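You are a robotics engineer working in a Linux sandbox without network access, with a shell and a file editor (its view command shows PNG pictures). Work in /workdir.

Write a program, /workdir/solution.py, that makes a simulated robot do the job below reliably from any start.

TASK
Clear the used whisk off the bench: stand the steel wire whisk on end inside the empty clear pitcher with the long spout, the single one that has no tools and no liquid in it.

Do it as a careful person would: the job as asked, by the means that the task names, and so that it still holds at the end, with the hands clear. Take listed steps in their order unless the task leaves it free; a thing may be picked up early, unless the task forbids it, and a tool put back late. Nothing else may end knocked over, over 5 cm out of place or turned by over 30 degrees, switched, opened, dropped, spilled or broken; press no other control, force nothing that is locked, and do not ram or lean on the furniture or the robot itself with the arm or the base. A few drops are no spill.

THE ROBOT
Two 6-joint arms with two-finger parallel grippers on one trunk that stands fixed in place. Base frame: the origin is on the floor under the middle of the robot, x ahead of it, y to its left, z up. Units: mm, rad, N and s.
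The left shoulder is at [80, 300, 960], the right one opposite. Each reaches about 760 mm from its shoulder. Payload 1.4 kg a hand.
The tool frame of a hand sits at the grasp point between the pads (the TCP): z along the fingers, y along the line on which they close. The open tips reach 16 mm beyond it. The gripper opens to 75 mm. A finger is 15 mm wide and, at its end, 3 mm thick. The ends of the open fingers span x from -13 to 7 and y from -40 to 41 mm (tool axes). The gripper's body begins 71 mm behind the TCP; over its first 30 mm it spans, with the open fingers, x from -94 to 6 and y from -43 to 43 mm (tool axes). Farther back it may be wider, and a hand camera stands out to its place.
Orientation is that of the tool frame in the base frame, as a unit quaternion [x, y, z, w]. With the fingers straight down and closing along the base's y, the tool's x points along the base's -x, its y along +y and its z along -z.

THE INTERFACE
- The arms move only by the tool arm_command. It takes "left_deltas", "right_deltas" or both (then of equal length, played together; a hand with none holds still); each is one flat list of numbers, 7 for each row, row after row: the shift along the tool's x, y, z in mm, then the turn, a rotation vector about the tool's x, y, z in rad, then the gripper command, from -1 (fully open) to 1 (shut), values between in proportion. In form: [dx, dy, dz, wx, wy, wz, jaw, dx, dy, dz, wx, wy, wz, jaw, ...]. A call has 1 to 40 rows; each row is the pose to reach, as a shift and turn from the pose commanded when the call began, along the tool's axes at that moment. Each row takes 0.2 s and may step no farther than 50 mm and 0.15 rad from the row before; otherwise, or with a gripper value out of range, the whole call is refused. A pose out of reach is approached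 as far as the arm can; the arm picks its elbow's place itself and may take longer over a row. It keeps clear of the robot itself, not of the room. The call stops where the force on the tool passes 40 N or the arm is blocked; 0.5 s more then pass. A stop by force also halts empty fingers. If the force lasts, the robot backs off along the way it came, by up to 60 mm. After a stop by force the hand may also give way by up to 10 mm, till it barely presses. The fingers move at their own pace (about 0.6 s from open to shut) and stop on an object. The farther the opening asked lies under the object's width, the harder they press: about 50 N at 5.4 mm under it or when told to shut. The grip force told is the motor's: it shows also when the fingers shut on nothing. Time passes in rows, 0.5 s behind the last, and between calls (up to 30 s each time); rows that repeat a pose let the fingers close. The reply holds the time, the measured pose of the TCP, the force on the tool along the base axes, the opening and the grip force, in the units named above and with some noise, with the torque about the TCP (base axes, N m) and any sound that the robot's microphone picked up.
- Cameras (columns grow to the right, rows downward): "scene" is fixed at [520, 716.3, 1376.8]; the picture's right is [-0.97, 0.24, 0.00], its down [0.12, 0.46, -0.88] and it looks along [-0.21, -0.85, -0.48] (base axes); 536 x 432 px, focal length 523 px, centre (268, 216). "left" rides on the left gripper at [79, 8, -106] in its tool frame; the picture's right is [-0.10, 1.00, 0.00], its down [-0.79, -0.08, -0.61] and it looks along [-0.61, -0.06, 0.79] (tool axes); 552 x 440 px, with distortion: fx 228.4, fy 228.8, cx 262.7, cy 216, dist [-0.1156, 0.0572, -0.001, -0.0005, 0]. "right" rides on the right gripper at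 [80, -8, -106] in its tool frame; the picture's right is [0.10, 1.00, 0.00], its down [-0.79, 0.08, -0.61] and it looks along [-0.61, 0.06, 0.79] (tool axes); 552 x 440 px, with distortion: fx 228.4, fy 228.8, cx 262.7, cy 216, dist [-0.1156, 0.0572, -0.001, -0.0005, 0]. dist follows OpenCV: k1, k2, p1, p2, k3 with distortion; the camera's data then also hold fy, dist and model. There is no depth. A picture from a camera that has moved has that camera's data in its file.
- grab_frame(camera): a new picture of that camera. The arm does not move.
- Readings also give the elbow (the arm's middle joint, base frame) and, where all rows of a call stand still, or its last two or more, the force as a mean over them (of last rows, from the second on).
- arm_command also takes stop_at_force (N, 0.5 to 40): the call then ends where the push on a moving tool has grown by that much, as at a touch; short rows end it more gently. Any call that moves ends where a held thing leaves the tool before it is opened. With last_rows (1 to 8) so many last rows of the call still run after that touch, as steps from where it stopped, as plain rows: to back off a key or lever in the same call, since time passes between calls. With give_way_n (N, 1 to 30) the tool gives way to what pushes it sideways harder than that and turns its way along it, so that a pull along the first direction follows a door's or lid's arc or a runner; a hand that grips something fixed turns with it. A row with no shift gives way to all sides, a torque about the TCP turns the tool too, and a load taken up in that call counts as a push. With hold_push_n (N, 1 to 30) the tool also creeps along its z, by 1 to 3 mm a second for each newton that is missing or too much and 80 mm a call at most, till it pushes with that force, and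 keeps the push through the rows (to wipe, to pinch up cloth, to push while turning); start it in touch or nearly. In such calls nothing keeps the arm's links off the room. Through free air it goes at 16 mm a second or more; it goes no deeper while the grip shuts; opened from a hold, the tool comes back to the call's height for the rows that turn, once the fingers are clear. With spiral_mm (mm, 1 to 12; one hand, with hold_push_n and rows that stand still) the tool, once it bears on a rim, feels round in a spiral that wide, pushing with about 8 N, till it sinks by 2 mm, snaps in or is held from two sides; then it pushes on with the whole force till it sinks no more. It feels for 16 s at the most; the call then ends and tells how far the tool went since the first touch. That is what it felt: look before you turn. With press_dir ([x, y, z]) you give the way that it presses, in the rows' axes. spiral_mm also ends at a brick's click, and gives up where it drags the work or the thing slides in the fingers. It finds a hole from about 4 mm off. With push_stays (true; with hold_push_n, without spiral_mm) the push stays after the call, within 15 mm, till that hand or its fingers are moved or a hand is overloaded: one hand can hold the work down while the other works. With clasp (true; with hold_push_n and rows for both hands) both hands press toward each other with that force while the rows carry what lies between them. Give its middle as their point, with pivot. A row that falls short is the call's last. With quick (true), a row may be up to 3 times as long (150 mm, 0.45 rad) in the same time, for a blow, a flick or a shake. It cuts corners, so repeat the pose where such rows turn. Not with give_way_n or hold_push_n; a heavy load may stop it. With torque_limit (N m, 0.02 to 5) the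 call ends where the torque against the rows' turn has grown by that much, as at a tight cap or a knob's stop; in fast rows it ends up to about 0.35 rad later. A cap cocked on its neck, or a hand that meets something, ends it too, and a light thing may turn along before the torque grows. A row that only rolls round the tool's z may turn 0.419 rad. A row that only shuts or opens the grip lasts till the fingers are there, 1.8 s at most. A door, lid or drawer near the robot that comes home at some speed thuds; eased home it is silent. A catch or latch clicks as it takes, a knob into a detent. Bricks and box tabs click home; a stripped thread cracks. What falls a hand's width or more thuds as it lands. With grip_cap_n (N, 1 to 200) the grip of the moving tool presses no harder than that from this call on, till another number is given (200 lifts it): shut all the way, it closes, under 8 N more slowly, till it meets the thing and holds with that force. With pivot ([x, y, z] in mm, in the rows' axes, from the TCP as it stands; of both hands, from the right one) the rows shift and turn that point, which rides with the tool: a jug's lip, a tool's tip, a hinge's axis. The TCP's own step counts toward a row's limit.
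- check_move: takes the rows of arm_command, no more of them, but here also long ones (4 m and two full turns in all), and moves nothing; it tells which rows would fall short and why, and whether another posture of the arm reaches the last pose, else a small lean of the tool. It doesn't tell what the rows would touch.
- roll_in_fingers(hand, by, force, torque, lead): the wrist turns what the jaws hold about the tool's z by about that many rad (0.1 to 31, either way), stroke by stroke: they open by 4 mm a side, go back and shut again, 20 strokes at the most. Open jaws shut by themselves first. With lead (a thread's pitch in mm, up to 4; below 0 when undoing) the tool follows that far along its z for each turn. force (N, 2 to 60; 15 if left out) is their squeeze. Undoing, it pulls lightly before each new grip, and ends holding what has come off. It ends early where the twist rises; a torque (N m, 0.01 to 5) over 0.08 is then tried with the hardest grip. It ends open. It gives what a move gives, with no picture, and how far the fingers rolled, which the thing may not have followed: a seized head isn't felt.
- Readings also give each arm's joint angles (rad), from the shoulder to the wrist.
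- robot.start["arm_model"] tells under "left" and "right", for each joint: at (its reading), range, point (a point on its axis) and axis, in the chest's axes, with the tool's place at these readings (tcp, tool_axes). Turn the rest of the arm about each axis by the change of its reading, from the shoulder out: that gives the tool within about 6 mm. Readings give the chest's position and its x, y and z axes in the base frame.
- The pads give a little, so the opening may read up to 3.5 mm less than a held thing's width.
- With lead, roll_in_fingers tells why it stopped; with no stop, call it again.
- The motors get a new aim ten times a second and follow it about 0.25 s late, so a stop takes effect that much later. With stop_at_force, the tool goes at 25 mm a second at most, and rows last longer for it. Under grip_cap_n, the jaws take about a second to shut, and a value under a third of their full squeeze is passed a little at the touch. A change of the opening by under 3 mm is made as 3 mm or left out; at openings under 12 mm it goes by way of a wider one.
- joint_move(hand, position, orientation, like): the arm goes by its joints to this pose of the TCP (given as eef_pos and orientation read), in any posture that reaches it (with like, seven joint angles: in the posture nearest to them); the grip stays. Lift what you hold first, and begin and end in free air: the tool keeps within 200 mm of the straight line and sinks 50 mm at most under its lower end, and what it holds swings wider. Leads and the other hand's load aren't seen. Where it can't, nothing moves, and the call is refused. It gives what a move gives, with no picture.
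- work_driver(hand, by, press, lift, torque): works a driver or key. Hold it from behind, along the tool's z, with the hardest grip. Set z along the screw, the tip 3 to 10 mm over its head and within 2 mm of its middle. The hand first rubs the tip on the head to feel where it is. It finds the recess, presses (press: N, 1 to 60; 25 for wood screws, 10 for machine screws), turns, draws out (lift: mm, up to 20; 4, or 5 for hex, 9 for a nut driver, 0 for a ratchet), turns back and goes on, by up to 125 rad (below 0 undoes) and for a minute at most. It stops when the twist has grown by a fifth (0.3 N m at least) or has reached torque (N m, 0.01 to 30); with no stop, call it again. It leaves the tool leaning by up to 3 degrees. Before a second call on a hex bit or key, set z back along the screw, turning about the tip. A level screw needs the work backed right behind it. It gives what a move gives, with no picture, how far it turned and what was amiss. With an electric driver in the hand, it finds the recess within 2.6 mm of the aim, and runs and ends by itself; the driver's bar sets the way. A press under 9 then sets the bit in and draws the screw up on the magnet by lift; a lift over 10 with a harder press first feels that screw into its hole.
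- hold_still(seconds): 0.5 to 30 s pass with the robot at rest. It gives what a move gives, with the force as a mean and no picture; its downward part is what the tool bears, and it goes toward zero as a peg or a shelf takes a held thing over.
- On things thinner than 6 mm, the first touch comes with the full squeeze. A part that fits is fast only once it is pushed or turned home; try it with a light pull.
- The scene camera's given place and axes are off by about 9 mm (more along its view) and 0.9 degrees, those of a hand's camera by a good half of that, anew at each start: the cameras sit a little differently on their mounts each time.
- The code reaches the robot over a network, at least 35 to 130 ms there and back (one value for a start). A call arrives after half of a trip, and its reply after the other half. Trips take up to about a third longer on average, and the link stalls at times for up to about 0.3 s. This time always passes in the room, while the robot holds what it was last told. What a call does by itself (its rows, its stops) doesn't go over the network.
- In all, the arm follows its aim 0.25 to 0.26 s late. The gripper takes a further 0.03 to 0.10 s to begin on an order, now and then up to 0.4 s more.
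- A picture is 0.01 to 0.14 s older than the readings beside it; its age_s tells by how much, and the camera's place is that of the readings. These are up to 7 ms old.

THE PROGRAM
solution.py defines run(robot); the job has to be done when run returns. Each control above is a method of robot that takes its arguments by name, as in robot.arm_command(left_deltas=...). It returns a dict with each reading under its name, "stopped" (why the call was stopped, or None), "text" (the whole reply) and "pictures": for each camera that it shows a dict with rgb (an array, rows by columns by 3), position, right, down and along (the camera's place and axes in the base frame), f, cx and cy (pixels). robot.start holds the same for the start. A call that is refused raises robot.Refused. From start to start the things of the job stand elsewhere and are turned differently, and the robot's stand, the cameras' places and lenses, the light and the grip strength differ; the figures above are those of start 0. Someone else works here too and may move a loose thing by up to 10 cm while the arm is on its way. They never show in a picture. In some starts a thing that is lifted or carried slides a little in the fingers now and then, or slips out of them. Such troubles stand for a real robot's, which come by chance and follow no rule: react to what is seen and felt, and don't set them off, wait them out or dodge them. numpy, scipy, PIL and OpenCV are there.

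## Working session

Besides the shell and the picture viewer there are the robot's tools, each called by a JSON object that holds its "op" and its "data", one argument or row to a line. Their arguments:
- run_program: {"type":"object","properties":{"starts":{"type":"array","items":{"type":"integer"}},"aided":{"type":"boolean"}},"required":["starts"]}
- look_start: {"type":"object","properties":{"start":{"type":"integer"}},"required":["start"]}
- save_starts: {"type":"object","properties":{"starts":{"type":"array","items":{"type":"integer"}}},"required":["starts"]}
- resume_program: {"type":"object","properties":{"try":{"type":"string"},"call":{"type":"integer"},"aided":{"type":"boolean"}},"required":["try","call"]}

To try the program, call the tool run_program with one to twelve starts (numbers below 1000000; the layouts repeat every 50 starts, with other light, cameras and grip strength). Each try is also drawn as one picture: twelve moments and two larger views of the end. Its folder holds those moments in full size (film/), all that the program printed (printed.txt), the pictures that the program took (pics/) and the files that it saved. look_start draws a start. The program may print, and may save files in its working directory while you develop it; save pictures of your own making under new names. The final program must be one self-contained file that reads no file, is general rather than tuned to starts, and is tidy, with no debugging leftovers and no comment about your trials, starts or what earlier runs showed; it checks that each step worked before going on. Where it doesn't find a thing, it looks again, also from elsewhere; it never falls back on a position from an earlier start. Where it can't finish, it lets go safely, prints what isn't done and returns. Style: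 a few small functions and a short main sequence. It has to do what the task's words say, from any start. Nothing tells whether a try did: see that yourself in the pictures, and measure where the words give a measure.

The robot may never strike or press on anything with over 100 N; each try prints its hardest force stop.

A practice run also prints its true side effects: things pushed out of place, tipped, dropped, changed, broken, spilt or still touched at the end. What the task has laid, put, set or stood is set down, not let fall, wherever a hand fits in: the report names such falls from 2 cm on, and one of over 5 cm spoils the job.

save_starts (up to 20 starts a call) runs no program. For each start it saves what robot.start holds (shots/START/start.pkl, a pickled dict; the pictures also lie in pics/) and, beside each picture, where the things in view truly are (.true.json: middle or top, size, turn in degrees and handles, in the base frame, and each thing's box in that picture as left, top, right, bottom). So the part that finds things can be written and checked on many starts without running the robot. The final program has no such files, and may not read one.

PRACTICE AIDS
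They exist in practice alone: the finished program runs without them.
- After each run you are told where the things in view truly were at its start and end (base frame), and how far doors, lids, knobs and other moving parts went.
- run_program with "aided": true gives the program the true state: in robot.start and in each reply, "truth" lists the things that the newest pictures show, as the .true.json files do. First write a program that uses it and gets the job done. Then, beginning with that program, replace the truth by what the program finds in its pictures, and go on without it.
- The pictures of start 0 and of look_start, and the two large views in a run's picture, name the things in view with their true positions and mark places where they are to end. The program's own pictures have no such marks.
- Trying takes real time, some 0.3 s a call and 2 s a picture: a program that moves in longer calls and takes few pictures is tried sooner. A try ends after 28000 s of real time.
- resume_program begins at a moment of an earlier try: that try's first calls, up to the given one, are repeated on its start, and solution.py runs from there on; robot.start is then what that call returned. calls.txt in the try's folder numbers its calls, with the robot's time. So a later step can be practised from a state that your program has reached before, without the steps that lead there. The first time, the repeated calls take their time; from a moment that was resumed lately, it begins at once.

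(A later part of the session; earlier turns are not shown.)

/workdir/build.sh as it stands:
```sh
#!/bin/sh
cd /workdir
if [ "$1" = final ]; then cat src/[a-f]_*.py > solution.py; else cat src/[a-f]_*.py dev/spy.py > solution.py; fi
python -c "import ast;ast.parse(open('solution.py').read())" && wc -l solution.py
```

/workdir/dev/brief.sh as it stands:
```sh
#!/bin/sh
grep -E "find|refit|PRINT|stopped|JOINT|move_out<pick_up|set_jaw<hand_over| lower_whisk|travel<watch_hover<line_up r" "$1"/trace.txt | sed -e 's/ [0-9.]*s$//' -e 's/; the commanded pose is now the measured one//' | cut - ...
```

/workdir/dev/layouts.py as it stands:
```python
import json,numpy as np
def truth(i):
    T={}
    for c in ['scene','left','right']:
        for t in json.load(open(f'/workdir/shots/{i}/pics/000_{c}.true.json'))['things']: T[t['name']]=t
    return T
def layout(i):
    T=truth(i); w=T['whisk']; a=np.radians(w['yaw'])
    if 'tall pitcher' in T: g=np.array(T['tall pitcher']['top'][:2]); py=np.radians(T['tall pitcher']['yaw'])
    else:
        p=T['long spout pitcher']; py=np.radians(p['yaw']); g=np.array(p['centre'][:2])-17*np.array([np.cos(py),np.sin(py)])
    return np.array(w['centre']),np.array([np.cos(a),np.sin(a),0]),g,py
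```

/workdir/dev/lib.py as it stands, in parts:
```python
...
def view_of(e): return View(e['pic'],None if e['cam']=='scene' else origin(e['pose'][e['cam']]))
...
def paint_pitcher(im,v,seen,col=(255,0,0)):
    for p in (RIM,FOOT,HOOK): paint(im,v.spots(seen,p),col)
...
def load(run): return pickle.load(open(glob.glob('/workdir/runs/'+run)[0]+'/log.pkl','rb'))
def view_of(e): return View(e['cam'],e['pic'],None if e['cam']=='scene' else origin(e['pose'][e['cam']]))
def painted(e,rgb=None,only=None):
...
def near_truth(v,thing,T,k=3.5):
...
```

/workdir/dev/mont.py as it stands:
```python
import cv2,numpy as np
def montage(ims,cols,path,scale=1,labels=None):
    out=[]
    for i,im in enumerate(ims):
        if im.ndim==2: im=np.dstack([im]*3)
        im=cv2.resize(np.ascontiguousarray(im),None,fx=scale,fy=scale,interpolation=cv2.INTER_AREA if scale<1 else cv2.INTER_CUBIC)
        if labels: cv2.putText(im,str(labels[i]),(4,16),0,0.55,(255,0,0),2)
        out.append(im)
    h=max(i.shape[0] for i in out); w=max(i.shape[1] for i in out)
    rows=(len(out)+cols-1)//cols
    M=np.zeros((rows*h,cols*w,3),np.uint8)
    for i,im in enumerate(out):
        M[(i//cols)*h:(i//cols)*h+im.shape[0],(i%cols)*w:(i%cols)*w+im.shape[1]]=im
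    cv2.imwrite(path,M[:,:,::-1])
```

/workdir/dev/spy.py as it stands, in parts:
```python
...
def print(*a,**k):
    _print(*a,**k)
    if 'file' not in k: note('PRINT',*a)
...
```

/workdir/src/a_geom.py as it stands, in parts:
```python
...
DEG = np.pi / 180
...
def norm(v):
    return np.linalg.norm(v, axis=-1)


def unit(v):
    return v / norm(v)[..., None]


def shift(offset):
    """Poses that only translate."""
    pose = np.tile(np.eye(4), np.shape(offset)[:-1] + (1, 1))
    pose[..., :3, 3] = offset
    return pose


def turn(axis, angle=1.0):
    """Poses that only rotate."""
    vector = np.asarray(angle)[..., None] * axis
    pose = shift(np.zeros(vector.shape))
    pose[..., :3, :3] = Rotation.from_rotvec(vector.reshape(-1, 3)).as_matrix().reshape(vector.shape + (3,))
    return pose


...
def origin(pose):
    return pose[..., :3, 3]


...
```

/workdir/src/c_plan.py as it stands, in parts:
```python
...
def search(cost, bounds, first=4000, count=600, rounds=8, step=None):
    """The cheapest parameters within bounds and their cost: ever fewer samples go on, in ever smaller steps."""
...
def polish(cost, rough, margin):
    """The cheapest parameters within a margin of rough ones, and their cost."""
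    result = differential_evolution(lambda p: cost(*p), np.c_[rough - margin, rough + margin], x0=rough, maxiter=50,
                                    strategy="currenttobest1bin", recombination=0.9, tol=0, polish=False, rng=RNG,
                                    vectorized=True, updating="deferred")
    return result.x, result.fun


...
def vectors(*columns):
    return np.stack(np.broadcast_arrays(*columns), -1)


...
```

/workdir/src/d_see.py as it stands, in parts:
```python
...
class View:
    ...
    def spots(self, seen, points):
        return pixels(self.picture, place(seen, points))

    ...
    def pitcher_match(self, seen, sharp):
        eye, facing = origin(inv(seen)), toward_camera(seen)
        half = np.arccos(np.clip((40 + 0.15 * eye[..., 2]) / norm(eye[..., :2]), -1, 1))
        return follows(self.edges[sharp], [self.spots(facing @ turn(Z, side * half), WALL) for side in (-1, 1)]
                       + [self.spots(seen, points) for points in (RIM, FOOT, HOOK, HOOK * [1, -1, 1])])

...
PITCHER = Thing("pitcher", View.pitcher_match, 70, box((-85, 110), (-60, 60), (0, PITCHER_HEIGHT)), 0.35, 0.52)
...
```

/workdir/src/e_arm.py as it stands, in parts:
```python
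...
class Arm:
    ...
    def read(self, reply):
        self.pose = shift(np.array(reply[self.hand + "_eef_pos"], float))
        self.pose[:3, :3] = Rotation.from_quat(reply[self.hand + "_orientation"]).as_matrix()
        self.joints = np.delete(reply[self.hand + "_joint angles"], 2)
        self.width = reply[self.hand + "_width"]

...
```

View /workdir/view/a.png

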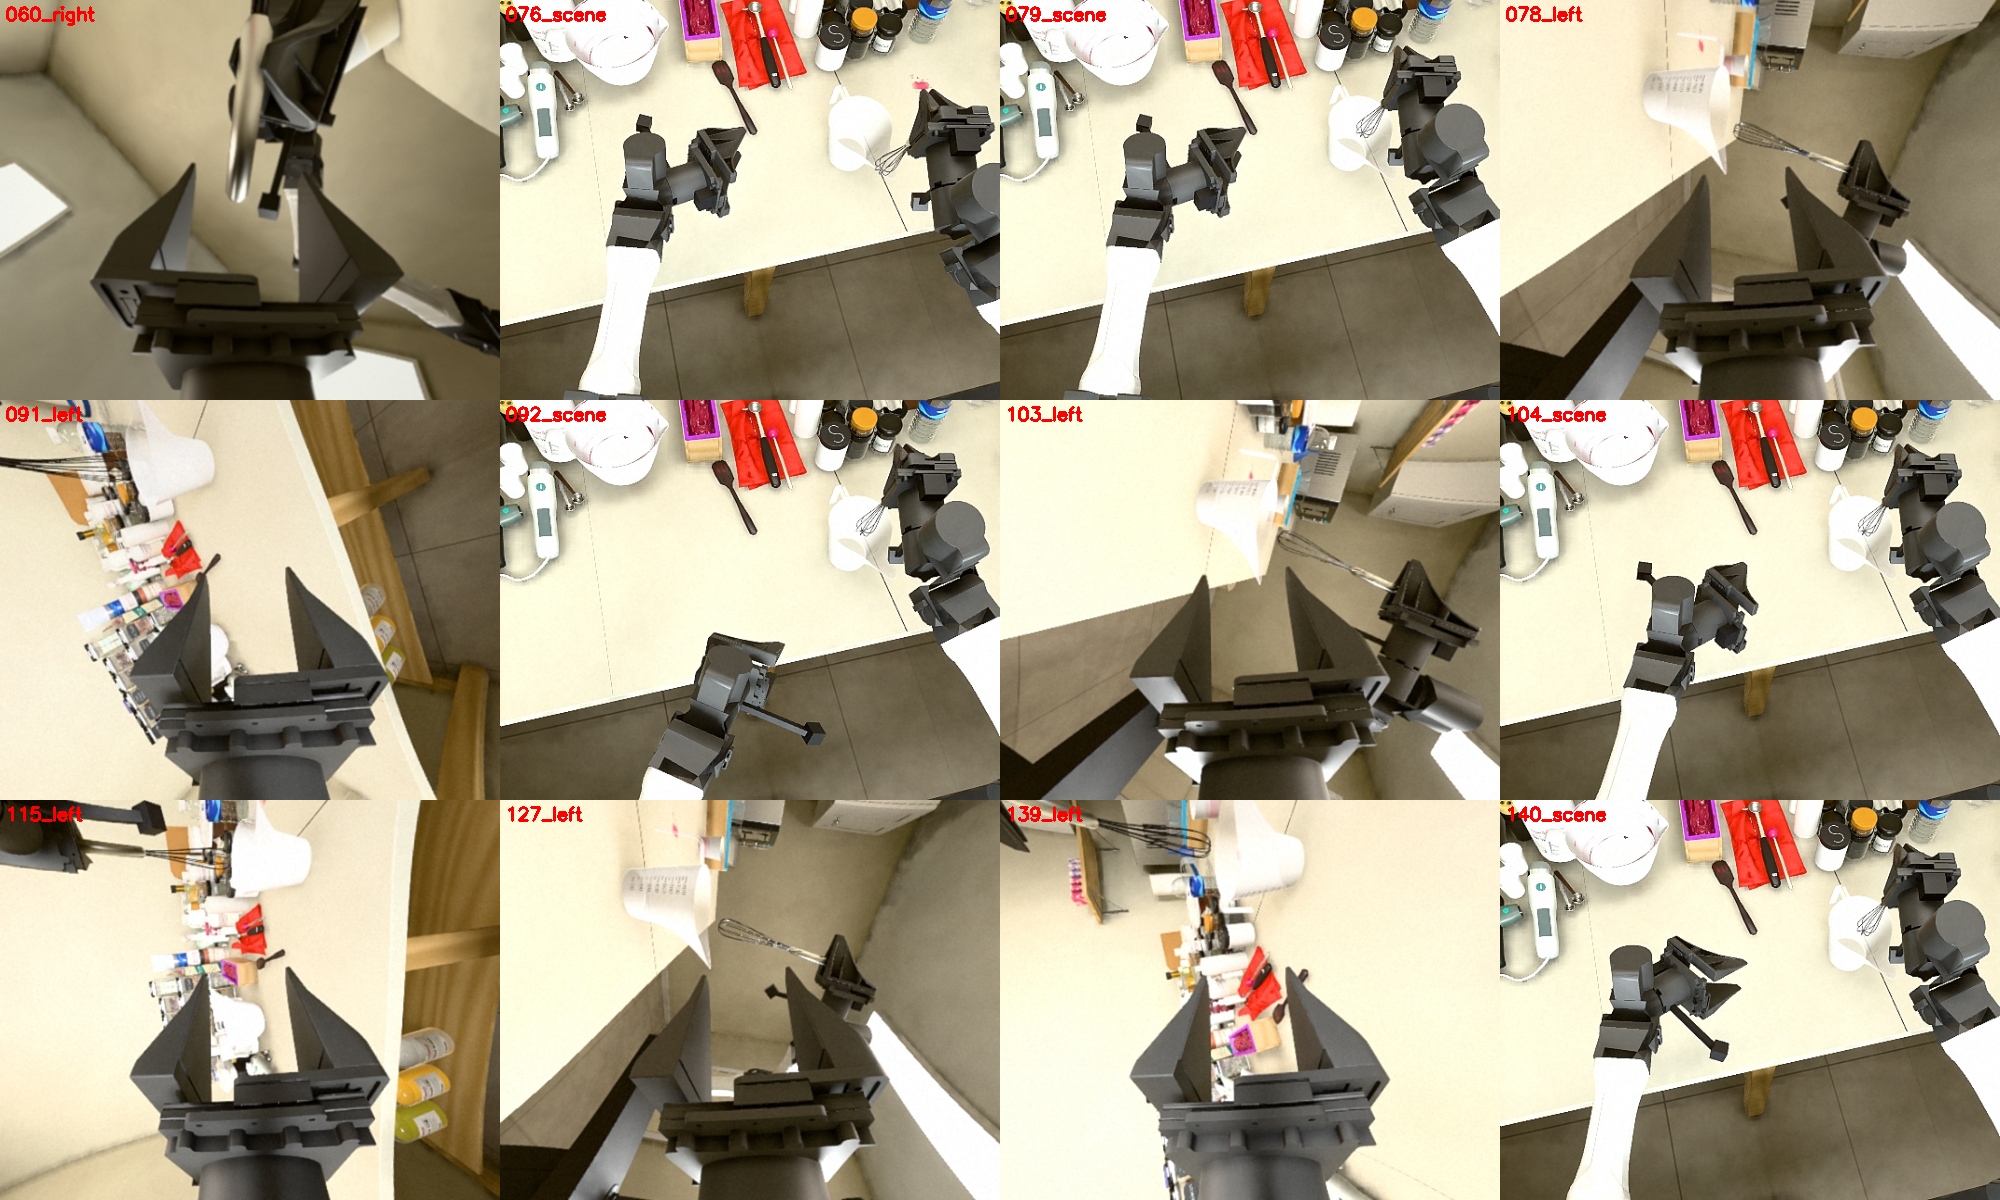

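```bash
cd /workdir && cp solution.py old/final_v19.py && ./build.sh
```

```text
1102 solution.py
```

{"op": "run_program", "data": {
  "starts": [306],
  "aided": true
}}

```text
start 306: the program ran to its end; ended at 701 s after 387 calls; force stops 0; side effects: none; picture: runs/022_start306/film.png
truly, at the start (base frame, mm): whisk middle [587.0, 281.0, 912.0], turned 100.0 degrees; tall pitcher top [672.0, -254.0, 904.0], turned -173.0 degrees; long spout pitcher middle [655.0, -256.0, 974.0], turned -173.0 degrees; batter jug middle [615.0, 670.0, 980.0], turned -70.0 degrees
truly, at the end (base frame, mm): whisk middle [740.0, -28.0, 912.0], turned -161.0 degrees; tall pitcher top [672.0, -254.0, 904.0], turned -173.0 degrees; long spout pitcher middle [655.0, -256.0, 974.0], turned -173.0 degrees
truly, parts that move: thermometer button slides from 0 (shut) to 2 (open) mm: -0 at the start, -0 to -0 on the way, -0 at the end; blender button slides from 0 (shut) to 2 (open) mm: -0 at the start, -0 to -0 on the way, -0 at the end; scoop release wire turns from 0 (shut) to 2 (open) degrees: -0 at the start, -0 to -0 on the way, -0 at the end
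Setback: the whisk is not seen over the pitcher's mouth
Setback: the other hand did not get hold of the whisk
Setback: the whisk's handle is not under the hand
Setback: the whisk's handle is not under the hand
Setback: the whisk's handle is not under the hand
Setback: no clear pose within reach to pick the whisk up
Setback: the whisk's handle is not under the hand
Setback: the whisk's handle is not under the hand
Setback: the whisk's handle is not under the hand
Setback: the whisk's handle is not under the hand
Setback: the whisk's handle is not under the hand
Setback: the whisk's handle is not under the hand
Not done: the whisk is not seen standing in the pitcher.
```

```bash
cd /workdir && grep -E "find|refit|PRINT|stopped|JOINT|plan_insert|plan_pass|plan_lay|line_up r|set_jaw<hand_over" runs/022_start306/trace.txt | sed -e 's/ [0-9.]*s$//' | cut -c1-190 | head -120
```

```text
  find #0 scene pitcher 0.85 err [-21. -10.] 0
  find #0 scene whisk 0.67 err [ 22. -11.] 3
  find #1 left whisk 0.75 err [ 0. 18.] -3
  find #2 right whisk 0.82 err [-40.  14.] -3
  find #3 left whisk 0.67 err [-30. -46.] 10
  find #4 left whisk 0.92 err [-23. -25.] 9
  find #5 scene pitcher 0.86 err [-21. -10.] -1
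  search plan_insert 2.77 [ 4.71 -0.33  0.33]
  search plan_insert 14032.93 [ 4.71 -0.82  0.47]
  refit aim_at_handle near_match [6] 0.77 [0.83] shift [ 9.  5. 20.] tilt [-1.  9.]
  refit aim_at_handle near_match [7] 0.76 [0.84] shift [ 16.  16. -12.] tilt [-6.  1.]
  refit aim_at_handle near_match [8] 0.83 [0.89] shift [  5. -30.  12.] tilt [-3. -1.]
  refit aim_at_handle near_match [9] 0.90 [0.91] shift [5. 1. 1.] tilt [-2.  0.]
  find #10 scene pitcher 0.85 err [-21. -10.] 0
  search plan_insert 2.77 [ 4.71 -0.33  0.33]
  search plan_insert 5.35 [ 4.71 -0.2   0.32]
  search plan_insert 12920.21 [ 4.59 -0.09  0.21]
  search plan_pass 6.16 [ 616.9   157.95 1088.75   -1.13    1.74   -2.16    2.21    0.17]
  refit sight_handle handle_match [11] 0.45 [0.53] shift [ 26. -31. -16.] tilt [-8. -5.]
  refit sight_handle handle_match [12] 0.54 [0.58] shift [ 14. -19. -10.] tilt [-11.  -0.]
  refit sight_handle handle_match [13] 0.58 [0.61] shift [ 11. -15.  -4.] tilt [-5. -8.]
81.3 set_jaw<hand_over r [ 597.  169. 1130.] F [5. 2. 2.] w 9.6  ([669.0, 158.0, 1042.0], -162.0)  [ 672. -254.]
  find #14 scene pitcher 0.86 err [-20. -11.] 0
  search plan_insert 2.77 [ 4.71 -2.53  0.33]
94.4 travel<watch_hover<line_up r [ 552. -257. 1290.] F [3. 2. 2.] w 9.6  ([534.0, -249.0, 1183.0], 177.0) [-28.  30.  -8.] [ 672. -254.]
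  find #16 scene pitcher 0.75 err [-20. -11.] 0
103.5 go_exactly<watch_hover<line_up r [ 633. -250. 1282.] F [-9. -1. -5.] w 9.6  ([615.0, -242.0, 1175.0], 176.0) [-28.  29.  -9.] [ 672. -254.]
104.3 go_exactly<watch_hover<line_up r [ 636. -249. 1284.] F [-4.  0. -4.] w 9.6  ([618.0, -242.0, 1177.0], 176.0) [-29.  29.  -9.] [ 672. -254.]
  find #17 left pitcher 0.28 err [50. 79.] 20
  find #18 scene pitcher 0.72 err [-22. -10.] -1
  find #19 scene pitcher 0.72 err [-22. -10.] -1
  search plan_insert 2.77 [4.71 3.75 0.33]
113.5 travel<watch_hover<line_up r [ 554. -258. 1285.] F [6. 2. 5.] w 9.6  ([534.0, -252.0, 1178.0], 179.0) [-30.  27.  -9.] [ 672. -254.]
  find #21 scene pitcher 0.80 err [-25.  -7.] -1
121.3 go_exactly<watch_hover<line_up r [ 635. -249. 1282.] F [-9. -0. -8.] w 9.6  ([616.0, -240.0, 1175.0], 180.0) [-29.  29.  -8.] [ 672. -254.]
122.1 go_exactly<watch_hover<line_up r [ 637. -250. 1285.] F [-9. -1. -8.] w 9.6  ([618.0, -241.0, 1179.0], 180.0) [-29.  29.  -8.] [ 672. -254.]
  find #22 left pitcher 0.24 err [-66.  90.] -3
  find #23 scene pitcher 0.73 err [-21. -10.] -1
  find #24 scene pitcher 0.73 err [-22. -10.] -1
  search plan_insert 2.77 [4.71 3.75 0.33]
130.3 travel<watch_hover<line_up r [ 555. -257. 1289.] F [5. 2. 2.] w 9.6  ([537.0, -249.0, 1182.0], 178.0) [-29.  29.  -8.] [ 672. -254.]
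  find #26 scene pitcher 0.77 err [-21. -10.] 0
139.4 go_exactly<watch_hover<line_up r [ 634. -249. 1281.] F [-8. -1. -6.] w 9.6  ([616.0, -241.0, 1174.0], 176.0) [-28.  30.  -8.] [ 672. -254.]
140.2 go_exactly<watch_hover<line_up r [ 636. -250. 1286.] F [-6. -0. -5.] w 9.6  ([617.0, -242.0, 1179.0], 176.0) [-29.  30.  -8.] [ 672. -254.]
  find #27 left pitcher 0.29 err [50. 65.] 13
  find #28 scene pitcher 0.73 err [-20. -11.] -1
  find #29 scene pitcher 0.74 err [-21. -11.] -1
  search plan_insert 2.77 [4.71 3.75 0.33]
150.1 travel<watch_hover<line_up r [ 554. -256. 1287.] F [4. 2. 3.] w 9.6  ([536.0, -246.0, 1180.0], -180.0) [-28.  30.  -8.] [ 672. -254.]
  find #31 scene pitcher 0.78 err [-22.  -9.] 0
158.3 go_exactly<watch_hover<line_up r [ 635. -250. 1282.] F [-8. -1. -7.] w 9.6  ([617.0, -241.0, 1175.0], 179.0) [-28.  29.  -9.] [ 672. -254.]
  find #32 left pitcher 0.28 err [15. 40.] -15
  find #33 scene pitcher 0.70 err [-26.  -6.] -1
  find #34 scene pitcher 0.70 err [-26.  -6.] -1
  search plan_insert 2.77 [ 4.71 -2.53  0.33]
167.4 travel<watch_hover<line_up r [ 556. -258. 1285.] F [ 3. -1. -0.] w 9.6  ([537.0, -252.0, 1178.0], 180.0) [-30.  27.  -9.] [ 672. -254.]
  find #36 scene pitcher 0.76 err [-21. -11.] -1
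175.3 go_exactly<watch_hover<line_up r [ 633. -249. 1282.] F [-10.  -2.  -8.] w 9.6  ([615.0, -241.0, 1175.0], 179.0) [-29.  29.  -8.] [ 672. -254.]
176.1 go_exactly<watch_hover<line_up r [ 636. -249. 1284.] F [-6. -1. -6.] w 9.6  ([618.0, -241.0, 1177.0], 179.0) [-28.  29.  -8.] [ 672. -254.]
  find #37 left pitcher 0.35 err [21.  3.] 0
  find #38 scene pitcher 0.72 err [-21. -11.] -1
  refit line_up head_match [37] 0.87 [0.91] shift [-10.  12. -11.] tilt [  4. -10.]
  search plan_insert 3.01 [ 1.57 -1.72  0.32]
  find #39 scene pitcher 0.72 err [-21. -10.] -1
  search plan_insert 3.00 [ 1.57 -1.72  0.32]
185.9 travel<watch_hover<line_up r [ 555. -243. 1297.] F [-2.  1. -3.] w 9.6  ([563.0, -265.0, 1192.0], 177.0) [-13.   9.  -0.] [ 672. -254.]
  find #41 scene pitcher 0.78 err [-20. -11.] 0
194.1 go_exactly<watch_hover<line_up r [ 633. -238. 1298.] F [-8.  0. -5.] w 9.6  ([642.0, -263.0, 1193.0], 177.0) [-17.   9.   0.] [ 672. -254.]
194.9 go_exactly<watch_hover<line_up r [ 636. -234. 1300.] F [-6. -0. -5.] w 9.6  ([646.0, -260.0, 1194.0], 177.0) [-17.   9.  -0.] [ 672. -254.]
  find #42 left pitcher 0.21 err [-7. 43.] -10
  find #43 scene pitcher 0.79 err [-23.  -8.] -1
PRINT Setback: the whisk is not seen over the pitcher's mouth
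  search plan_lay 15.31 [-40.8    2.55  -2.71]
  find #44 scene pitcher 0.85 err [-21. -10.] 0
  find #44 scene whisk 0.83 err [ 11. -24.] -1
  find #45 left whisk 0.30 err [-176.  350.] 103
  find #46 right whisk 0.77 err [-1. 29.] -5
  find #47 left whisk 0.60 err [-41.  39.] -1
  find #48 right whisk 0.92 err [ 7. 12.] -2
  find #49 scene pitcher 0.67 err [-23.  -9.] -1
  search plan_insert 2.77 [ 4.71 -0.32  0.33]
  search plan_insert 14053.75 [ 4.71 -0.82  0.46]
  refit aim_at_handle near_match [50] 0.89 [0.94] shift [13. 18. 14.] tilt [ 2. -0.]
  refit aim_at_handle near_match [51] 0.81 [0.91] shift [22. -7. 19.] tilt [ 4. -1.]
  refit aim_at_handle near_match [52] 0.74 [0.84] shift [23. -3.  7.] tilt [ 4. -1.]
  find #53 scene pitcher 0.85 err [-21. -10.] 0
  search plan_insert 14053.68 [ 4.71 -0.82  0.44]
  search plan_insert 16579.38 [ 4.71 -0.83  0.43]
  search plan_insert 19734.11 [ 4.71 -0.84  0.44]
  search plan_pass 31.22 [ 626.41  -43.67 1028.93   -0.87    1.87    1.68   -3.63    0.18]
  refit sight_handle handle_match [54] 0.70 [0.72] shift [ -3.  15. -11.] tilt [-1. -5.]
  refit sight_handle handle_match [55] 0.75 [0.77] shift [ -0.  16. -13.] tilt [-1. -5.]
  refit sight_handle handle_match [56] 0.80 [0.84] shift [  1.  15. -15.] tilt [-11.   0.]
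299.6 set_jaw<hand_over l [ 598.   52. 1043.] F [-5. -0. -0.] w 27.0  ([714.0, 58.0, 996.0], -180.0)  [ 672. -254.]
301.2 set_jaw<hand_over l [ 598.   52. 1045.] F [-4.  0.  0.] w 71.8  ([714.0, 58.0, 996.0], -180.0)  [ 672. -254.]
310.3 set_jaw<hand_over l [ 602.   39. 1052.] F [ 3.  0. -3.] w 31.7  ([715.0, 59.0, 1000.0], -179.0)  [ 672. -254.]
312.1 set_jaw<hand_over l [ 602.   39. 1052.] F [ 2.  0. -2.] w 71.5  ([714.0, 58.0, 997.0], -179.0)  [ 672. -254.]
PRINT Setback: the other hand did not get hold of the whisk
  search plan_lay 8.59 [-44.19   3.41   0.48]
  find #57 scene pitcher 0.84 err [-21. -10.] 0
  find #57 scene whisk 0.77 err [-11. -28.] -4
  find #58 left whisk 0.27 err [ 80. 352.] 50
  find #59 right whisk 0.65 err [26. 21.] -4
  find #60 left whisk 0.61 err [-6. 64.] 173
  find #61 right whisk 0.79 err [12. 10.] -4
  find #62 right whisk 0.75 err [ -2. -14.] -3
  find #63 scene pitcher 0.35 err [-19. -12.] -1
  search plan_insert 2.77 [ 4.71 -0.33  0.33]
  search plan_insert 14053.45 [ 4.71 -0.82  0.45]
  refit aim_at_handle near_match [64] 0.37 [0.6] shift [ 26. -27.  26.] tilt [ 8. 10.]
PRINT Setback: the whisk's handle is not under the hand
  find #65 scene pitcher 0.85 err [-21. -10.] 0
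  find #65 scene whisk 0.77 err [-13. -28.] -3
  find #66 left whisk 0.32 err [35. 16.] 113
  find #67 right whisk 0.66 err [27. 23.] -3
  find #68 left whisk 0.62 err [-10.  74.] 169
  find #69 right whisk 0.80 err [21.  9.] -5
  find #70 right whisk 0.75 err [ -2. -13.] -3
  find #71 scene pitcher 0.39 err [ -6. -24.] -1
  search plan_insert 2.78 [ 4.71 -0.32  0.33]
```

```bash
cd /workdir && cat > dev/t306.py <<'EOF'
exec(open('/workdir/dev/lib.py').read())
L=load('022_start306');ims=[];lab=[]
for i in (17,22,27,32,37,42):
    e=L[i];v=view_of(e);im,l=painted(e,only=['pitcher'])
    pose,seen,m,f=near_truth(v,PITCHER,e['true']['pitcher'])
    paint_pitcher(im,v,seen,(255,0,0))
    print(i,l,'near truth %.2f'%m,origin(inv(e['true']['pitcher'])@pose),f[3:]/DEG,'eye',v.eye,'dist',norm(origin(seen)))
    c=v.spots(seen,np.array([[0,0,70.]]))[0].astype(int);x0,y0=np.clip(c-100,0,[352,240])
    ims.append(im[y0:y0+200,x0:x0+200]);lab.append('#%d %s t%.2f'%(i,l,m))
montage(ims,3,'/workdir/view/a.png',2.6,lab)
EOF
python dev/t306.py
```

```text
17  p0.28 near truth 0.30 [51.648 81.468  0.   ] [-0.12   6.349] eye [ 649.2  112.8 1175.6] dist 531.7999449436138
22  p0.24 near truth 0.23 [-56.183  90.929   0.   ] [-2.467  0.956] eye [ 303.8  -31.8 1186.6] dist 603.9357722963691
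27  p0.29 near truth 0.33 [49.655 46.995  0.   ] [ 2.496 11.592] eye [ 650.6  114.2 1162.8] dist 499.52960685596344
32  p0.28 near truth 0.27 [-53.417  83.454   0.   ] [-2.488  6.629] eye [ 198.1 -109.  1217.2] dist 659.9319787410199
37  p0.35 near truth 0.29 [-140.915  264.566    0.   ] [-6.854 -2.483] eye [ 454.2   62.9 1162.6] dist 729.8606799749929
42  p0.21 near truth 0.27 [-36.564  36.504   0.   ] [-0.237  9.036] eye [ 346.  -213.4 1157.2] dist 451.8802397550304
```

View /workdir/view/a.png

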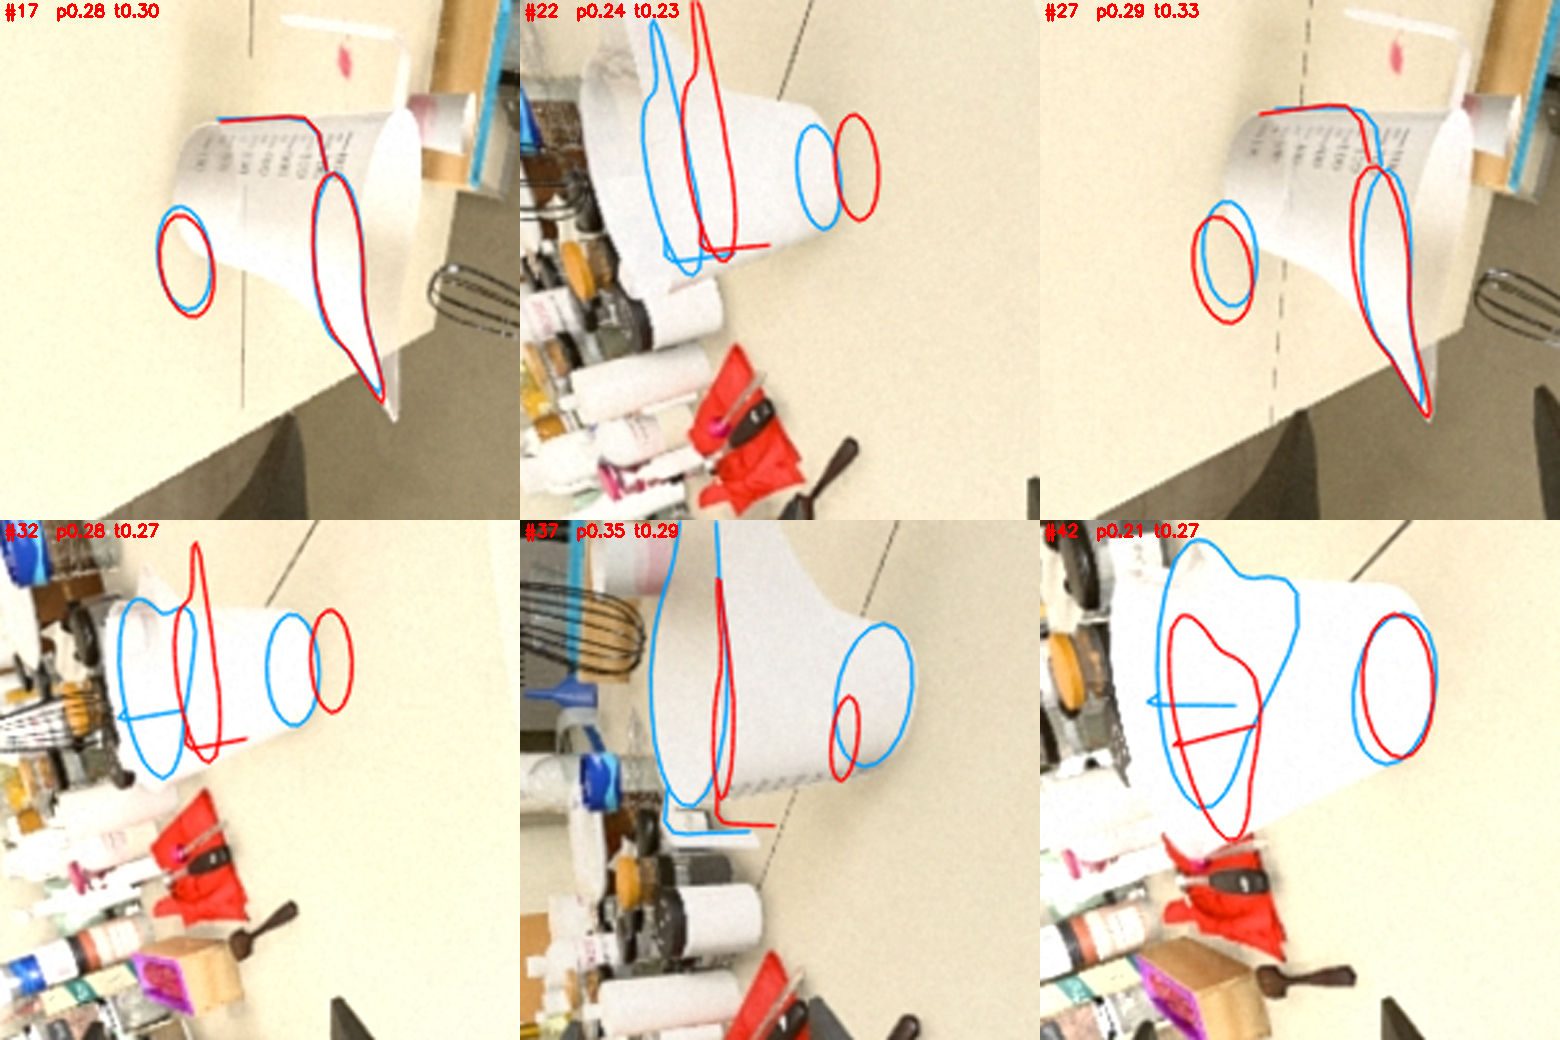

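```bash
cd /workdir && cat > dev/t306.py <<'EOF'
exec(open('/workdir/dev/lib.py').read())
def free(v,T,rot=20*DEG,tr=25,first=60000):
    def seen_of(x,y,z,a,b,c):
        cam=shift(v.pivot+vectors(x,y,z))@turn(vectors(a,b,c))@shift(-v.pivot)@v.camera
        return inv(cam)@T
    cost=lambda sharp,*p:-v.pitcher_match(seen_of(*p),sharp)
    b=[(-tr,tr)]*3+[(-rot,rot)]*3
    r,_=search(lambda *p:cost(False,*p),b,first,4000,12)
    f,c=polish(lambda *p:cost(True,*p),r,np.array([15,15,15,.05,.05,.05]))
    return seen_of(*f),-c,f
if __name__=='__main__':
  L=load('022_start306');ims=[];lab=[]
  for i in (17,22,27,32,37,42):
    e=L[i];v=view_of(e);im,l=painted(e,only=['x'])
    seen,m,f=free(v,e['true']['pitcher'])
    paint_pitcher(im,v,seen,(255,0,0));paint_pitcher(im,v,inv(v.camera)@e['true']['pitcher'],(0,160,255))
    ray=unit(origin(e['true']['pitcher'])+70*Z-v.eye)
    print(i,'free %.2f'%m,f[:3].round(),(f[3:]/DEG).round(1),'nod,roll,pan',np.array([f[3:]@unit(np.cross(Z,ray)),f[3:]@ray,f[3:]@np.cross(ray,unit(np.cross(Z,ray)))]).round(3)/DEG,'tool axes',(e['pose']['left'][:3,:3].T@f[3:]/DEG).round(1),'dist',norm(origin(seen)).round())
    ims.append(im);lab.append('#%d t%.2f'%(i,m))
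  montage(ims,3,'/workdir/view/a.png',1,lab)
EOF
time python dev/t306.py
```

```text
17 free 0.76 [ 36.  10. -30.] [ 3.9  5.8 -3.9] nod,roll,pan [ 4.24  -2.979 -6.131] tool axes [ 5.7 -4.5 -3.5] dist 447.0
22 free 0.57 [ -2.  -4. -20.] [7.3 3.7 3.9] nod,roll,pan [6.933 2.12  5.386] tool axes [-6.9 -5.8  0.7] dist 498.0
27 free 0.74 [ 29.  11. -30.] [ 3.7  5.5 -2.9] nod,roll,pan [ 4.011 -3.266 -5.042] tool axes [ 5.5 -3.4 -3.2] dist 442.0
32 free 0.58 [ 21.  15. -28.] [7.3 2.2 0.6] nod,roll,pan [4.24  5.443 3.323] tool axes [-5.  -2.6  5.2] dist 558.0
37 free 0.54 [ 17.   3. -13.] [3.7 5.4 2. ] nod,roll,pan [ 6.131 -2.979  0.688] tool axes [-5.7 -1.7 -3.4] dist 456.0
42 free 0.57 [ 18.   3. -32.] [7.5 2.5 3.1] nod,roll,pan [3.438 4.698 6.245] tool axes [-4.3 -5.5  4.9] dist 378.0
real	0m9.378s
user	0m7.815s
sys	0m1.611s
```

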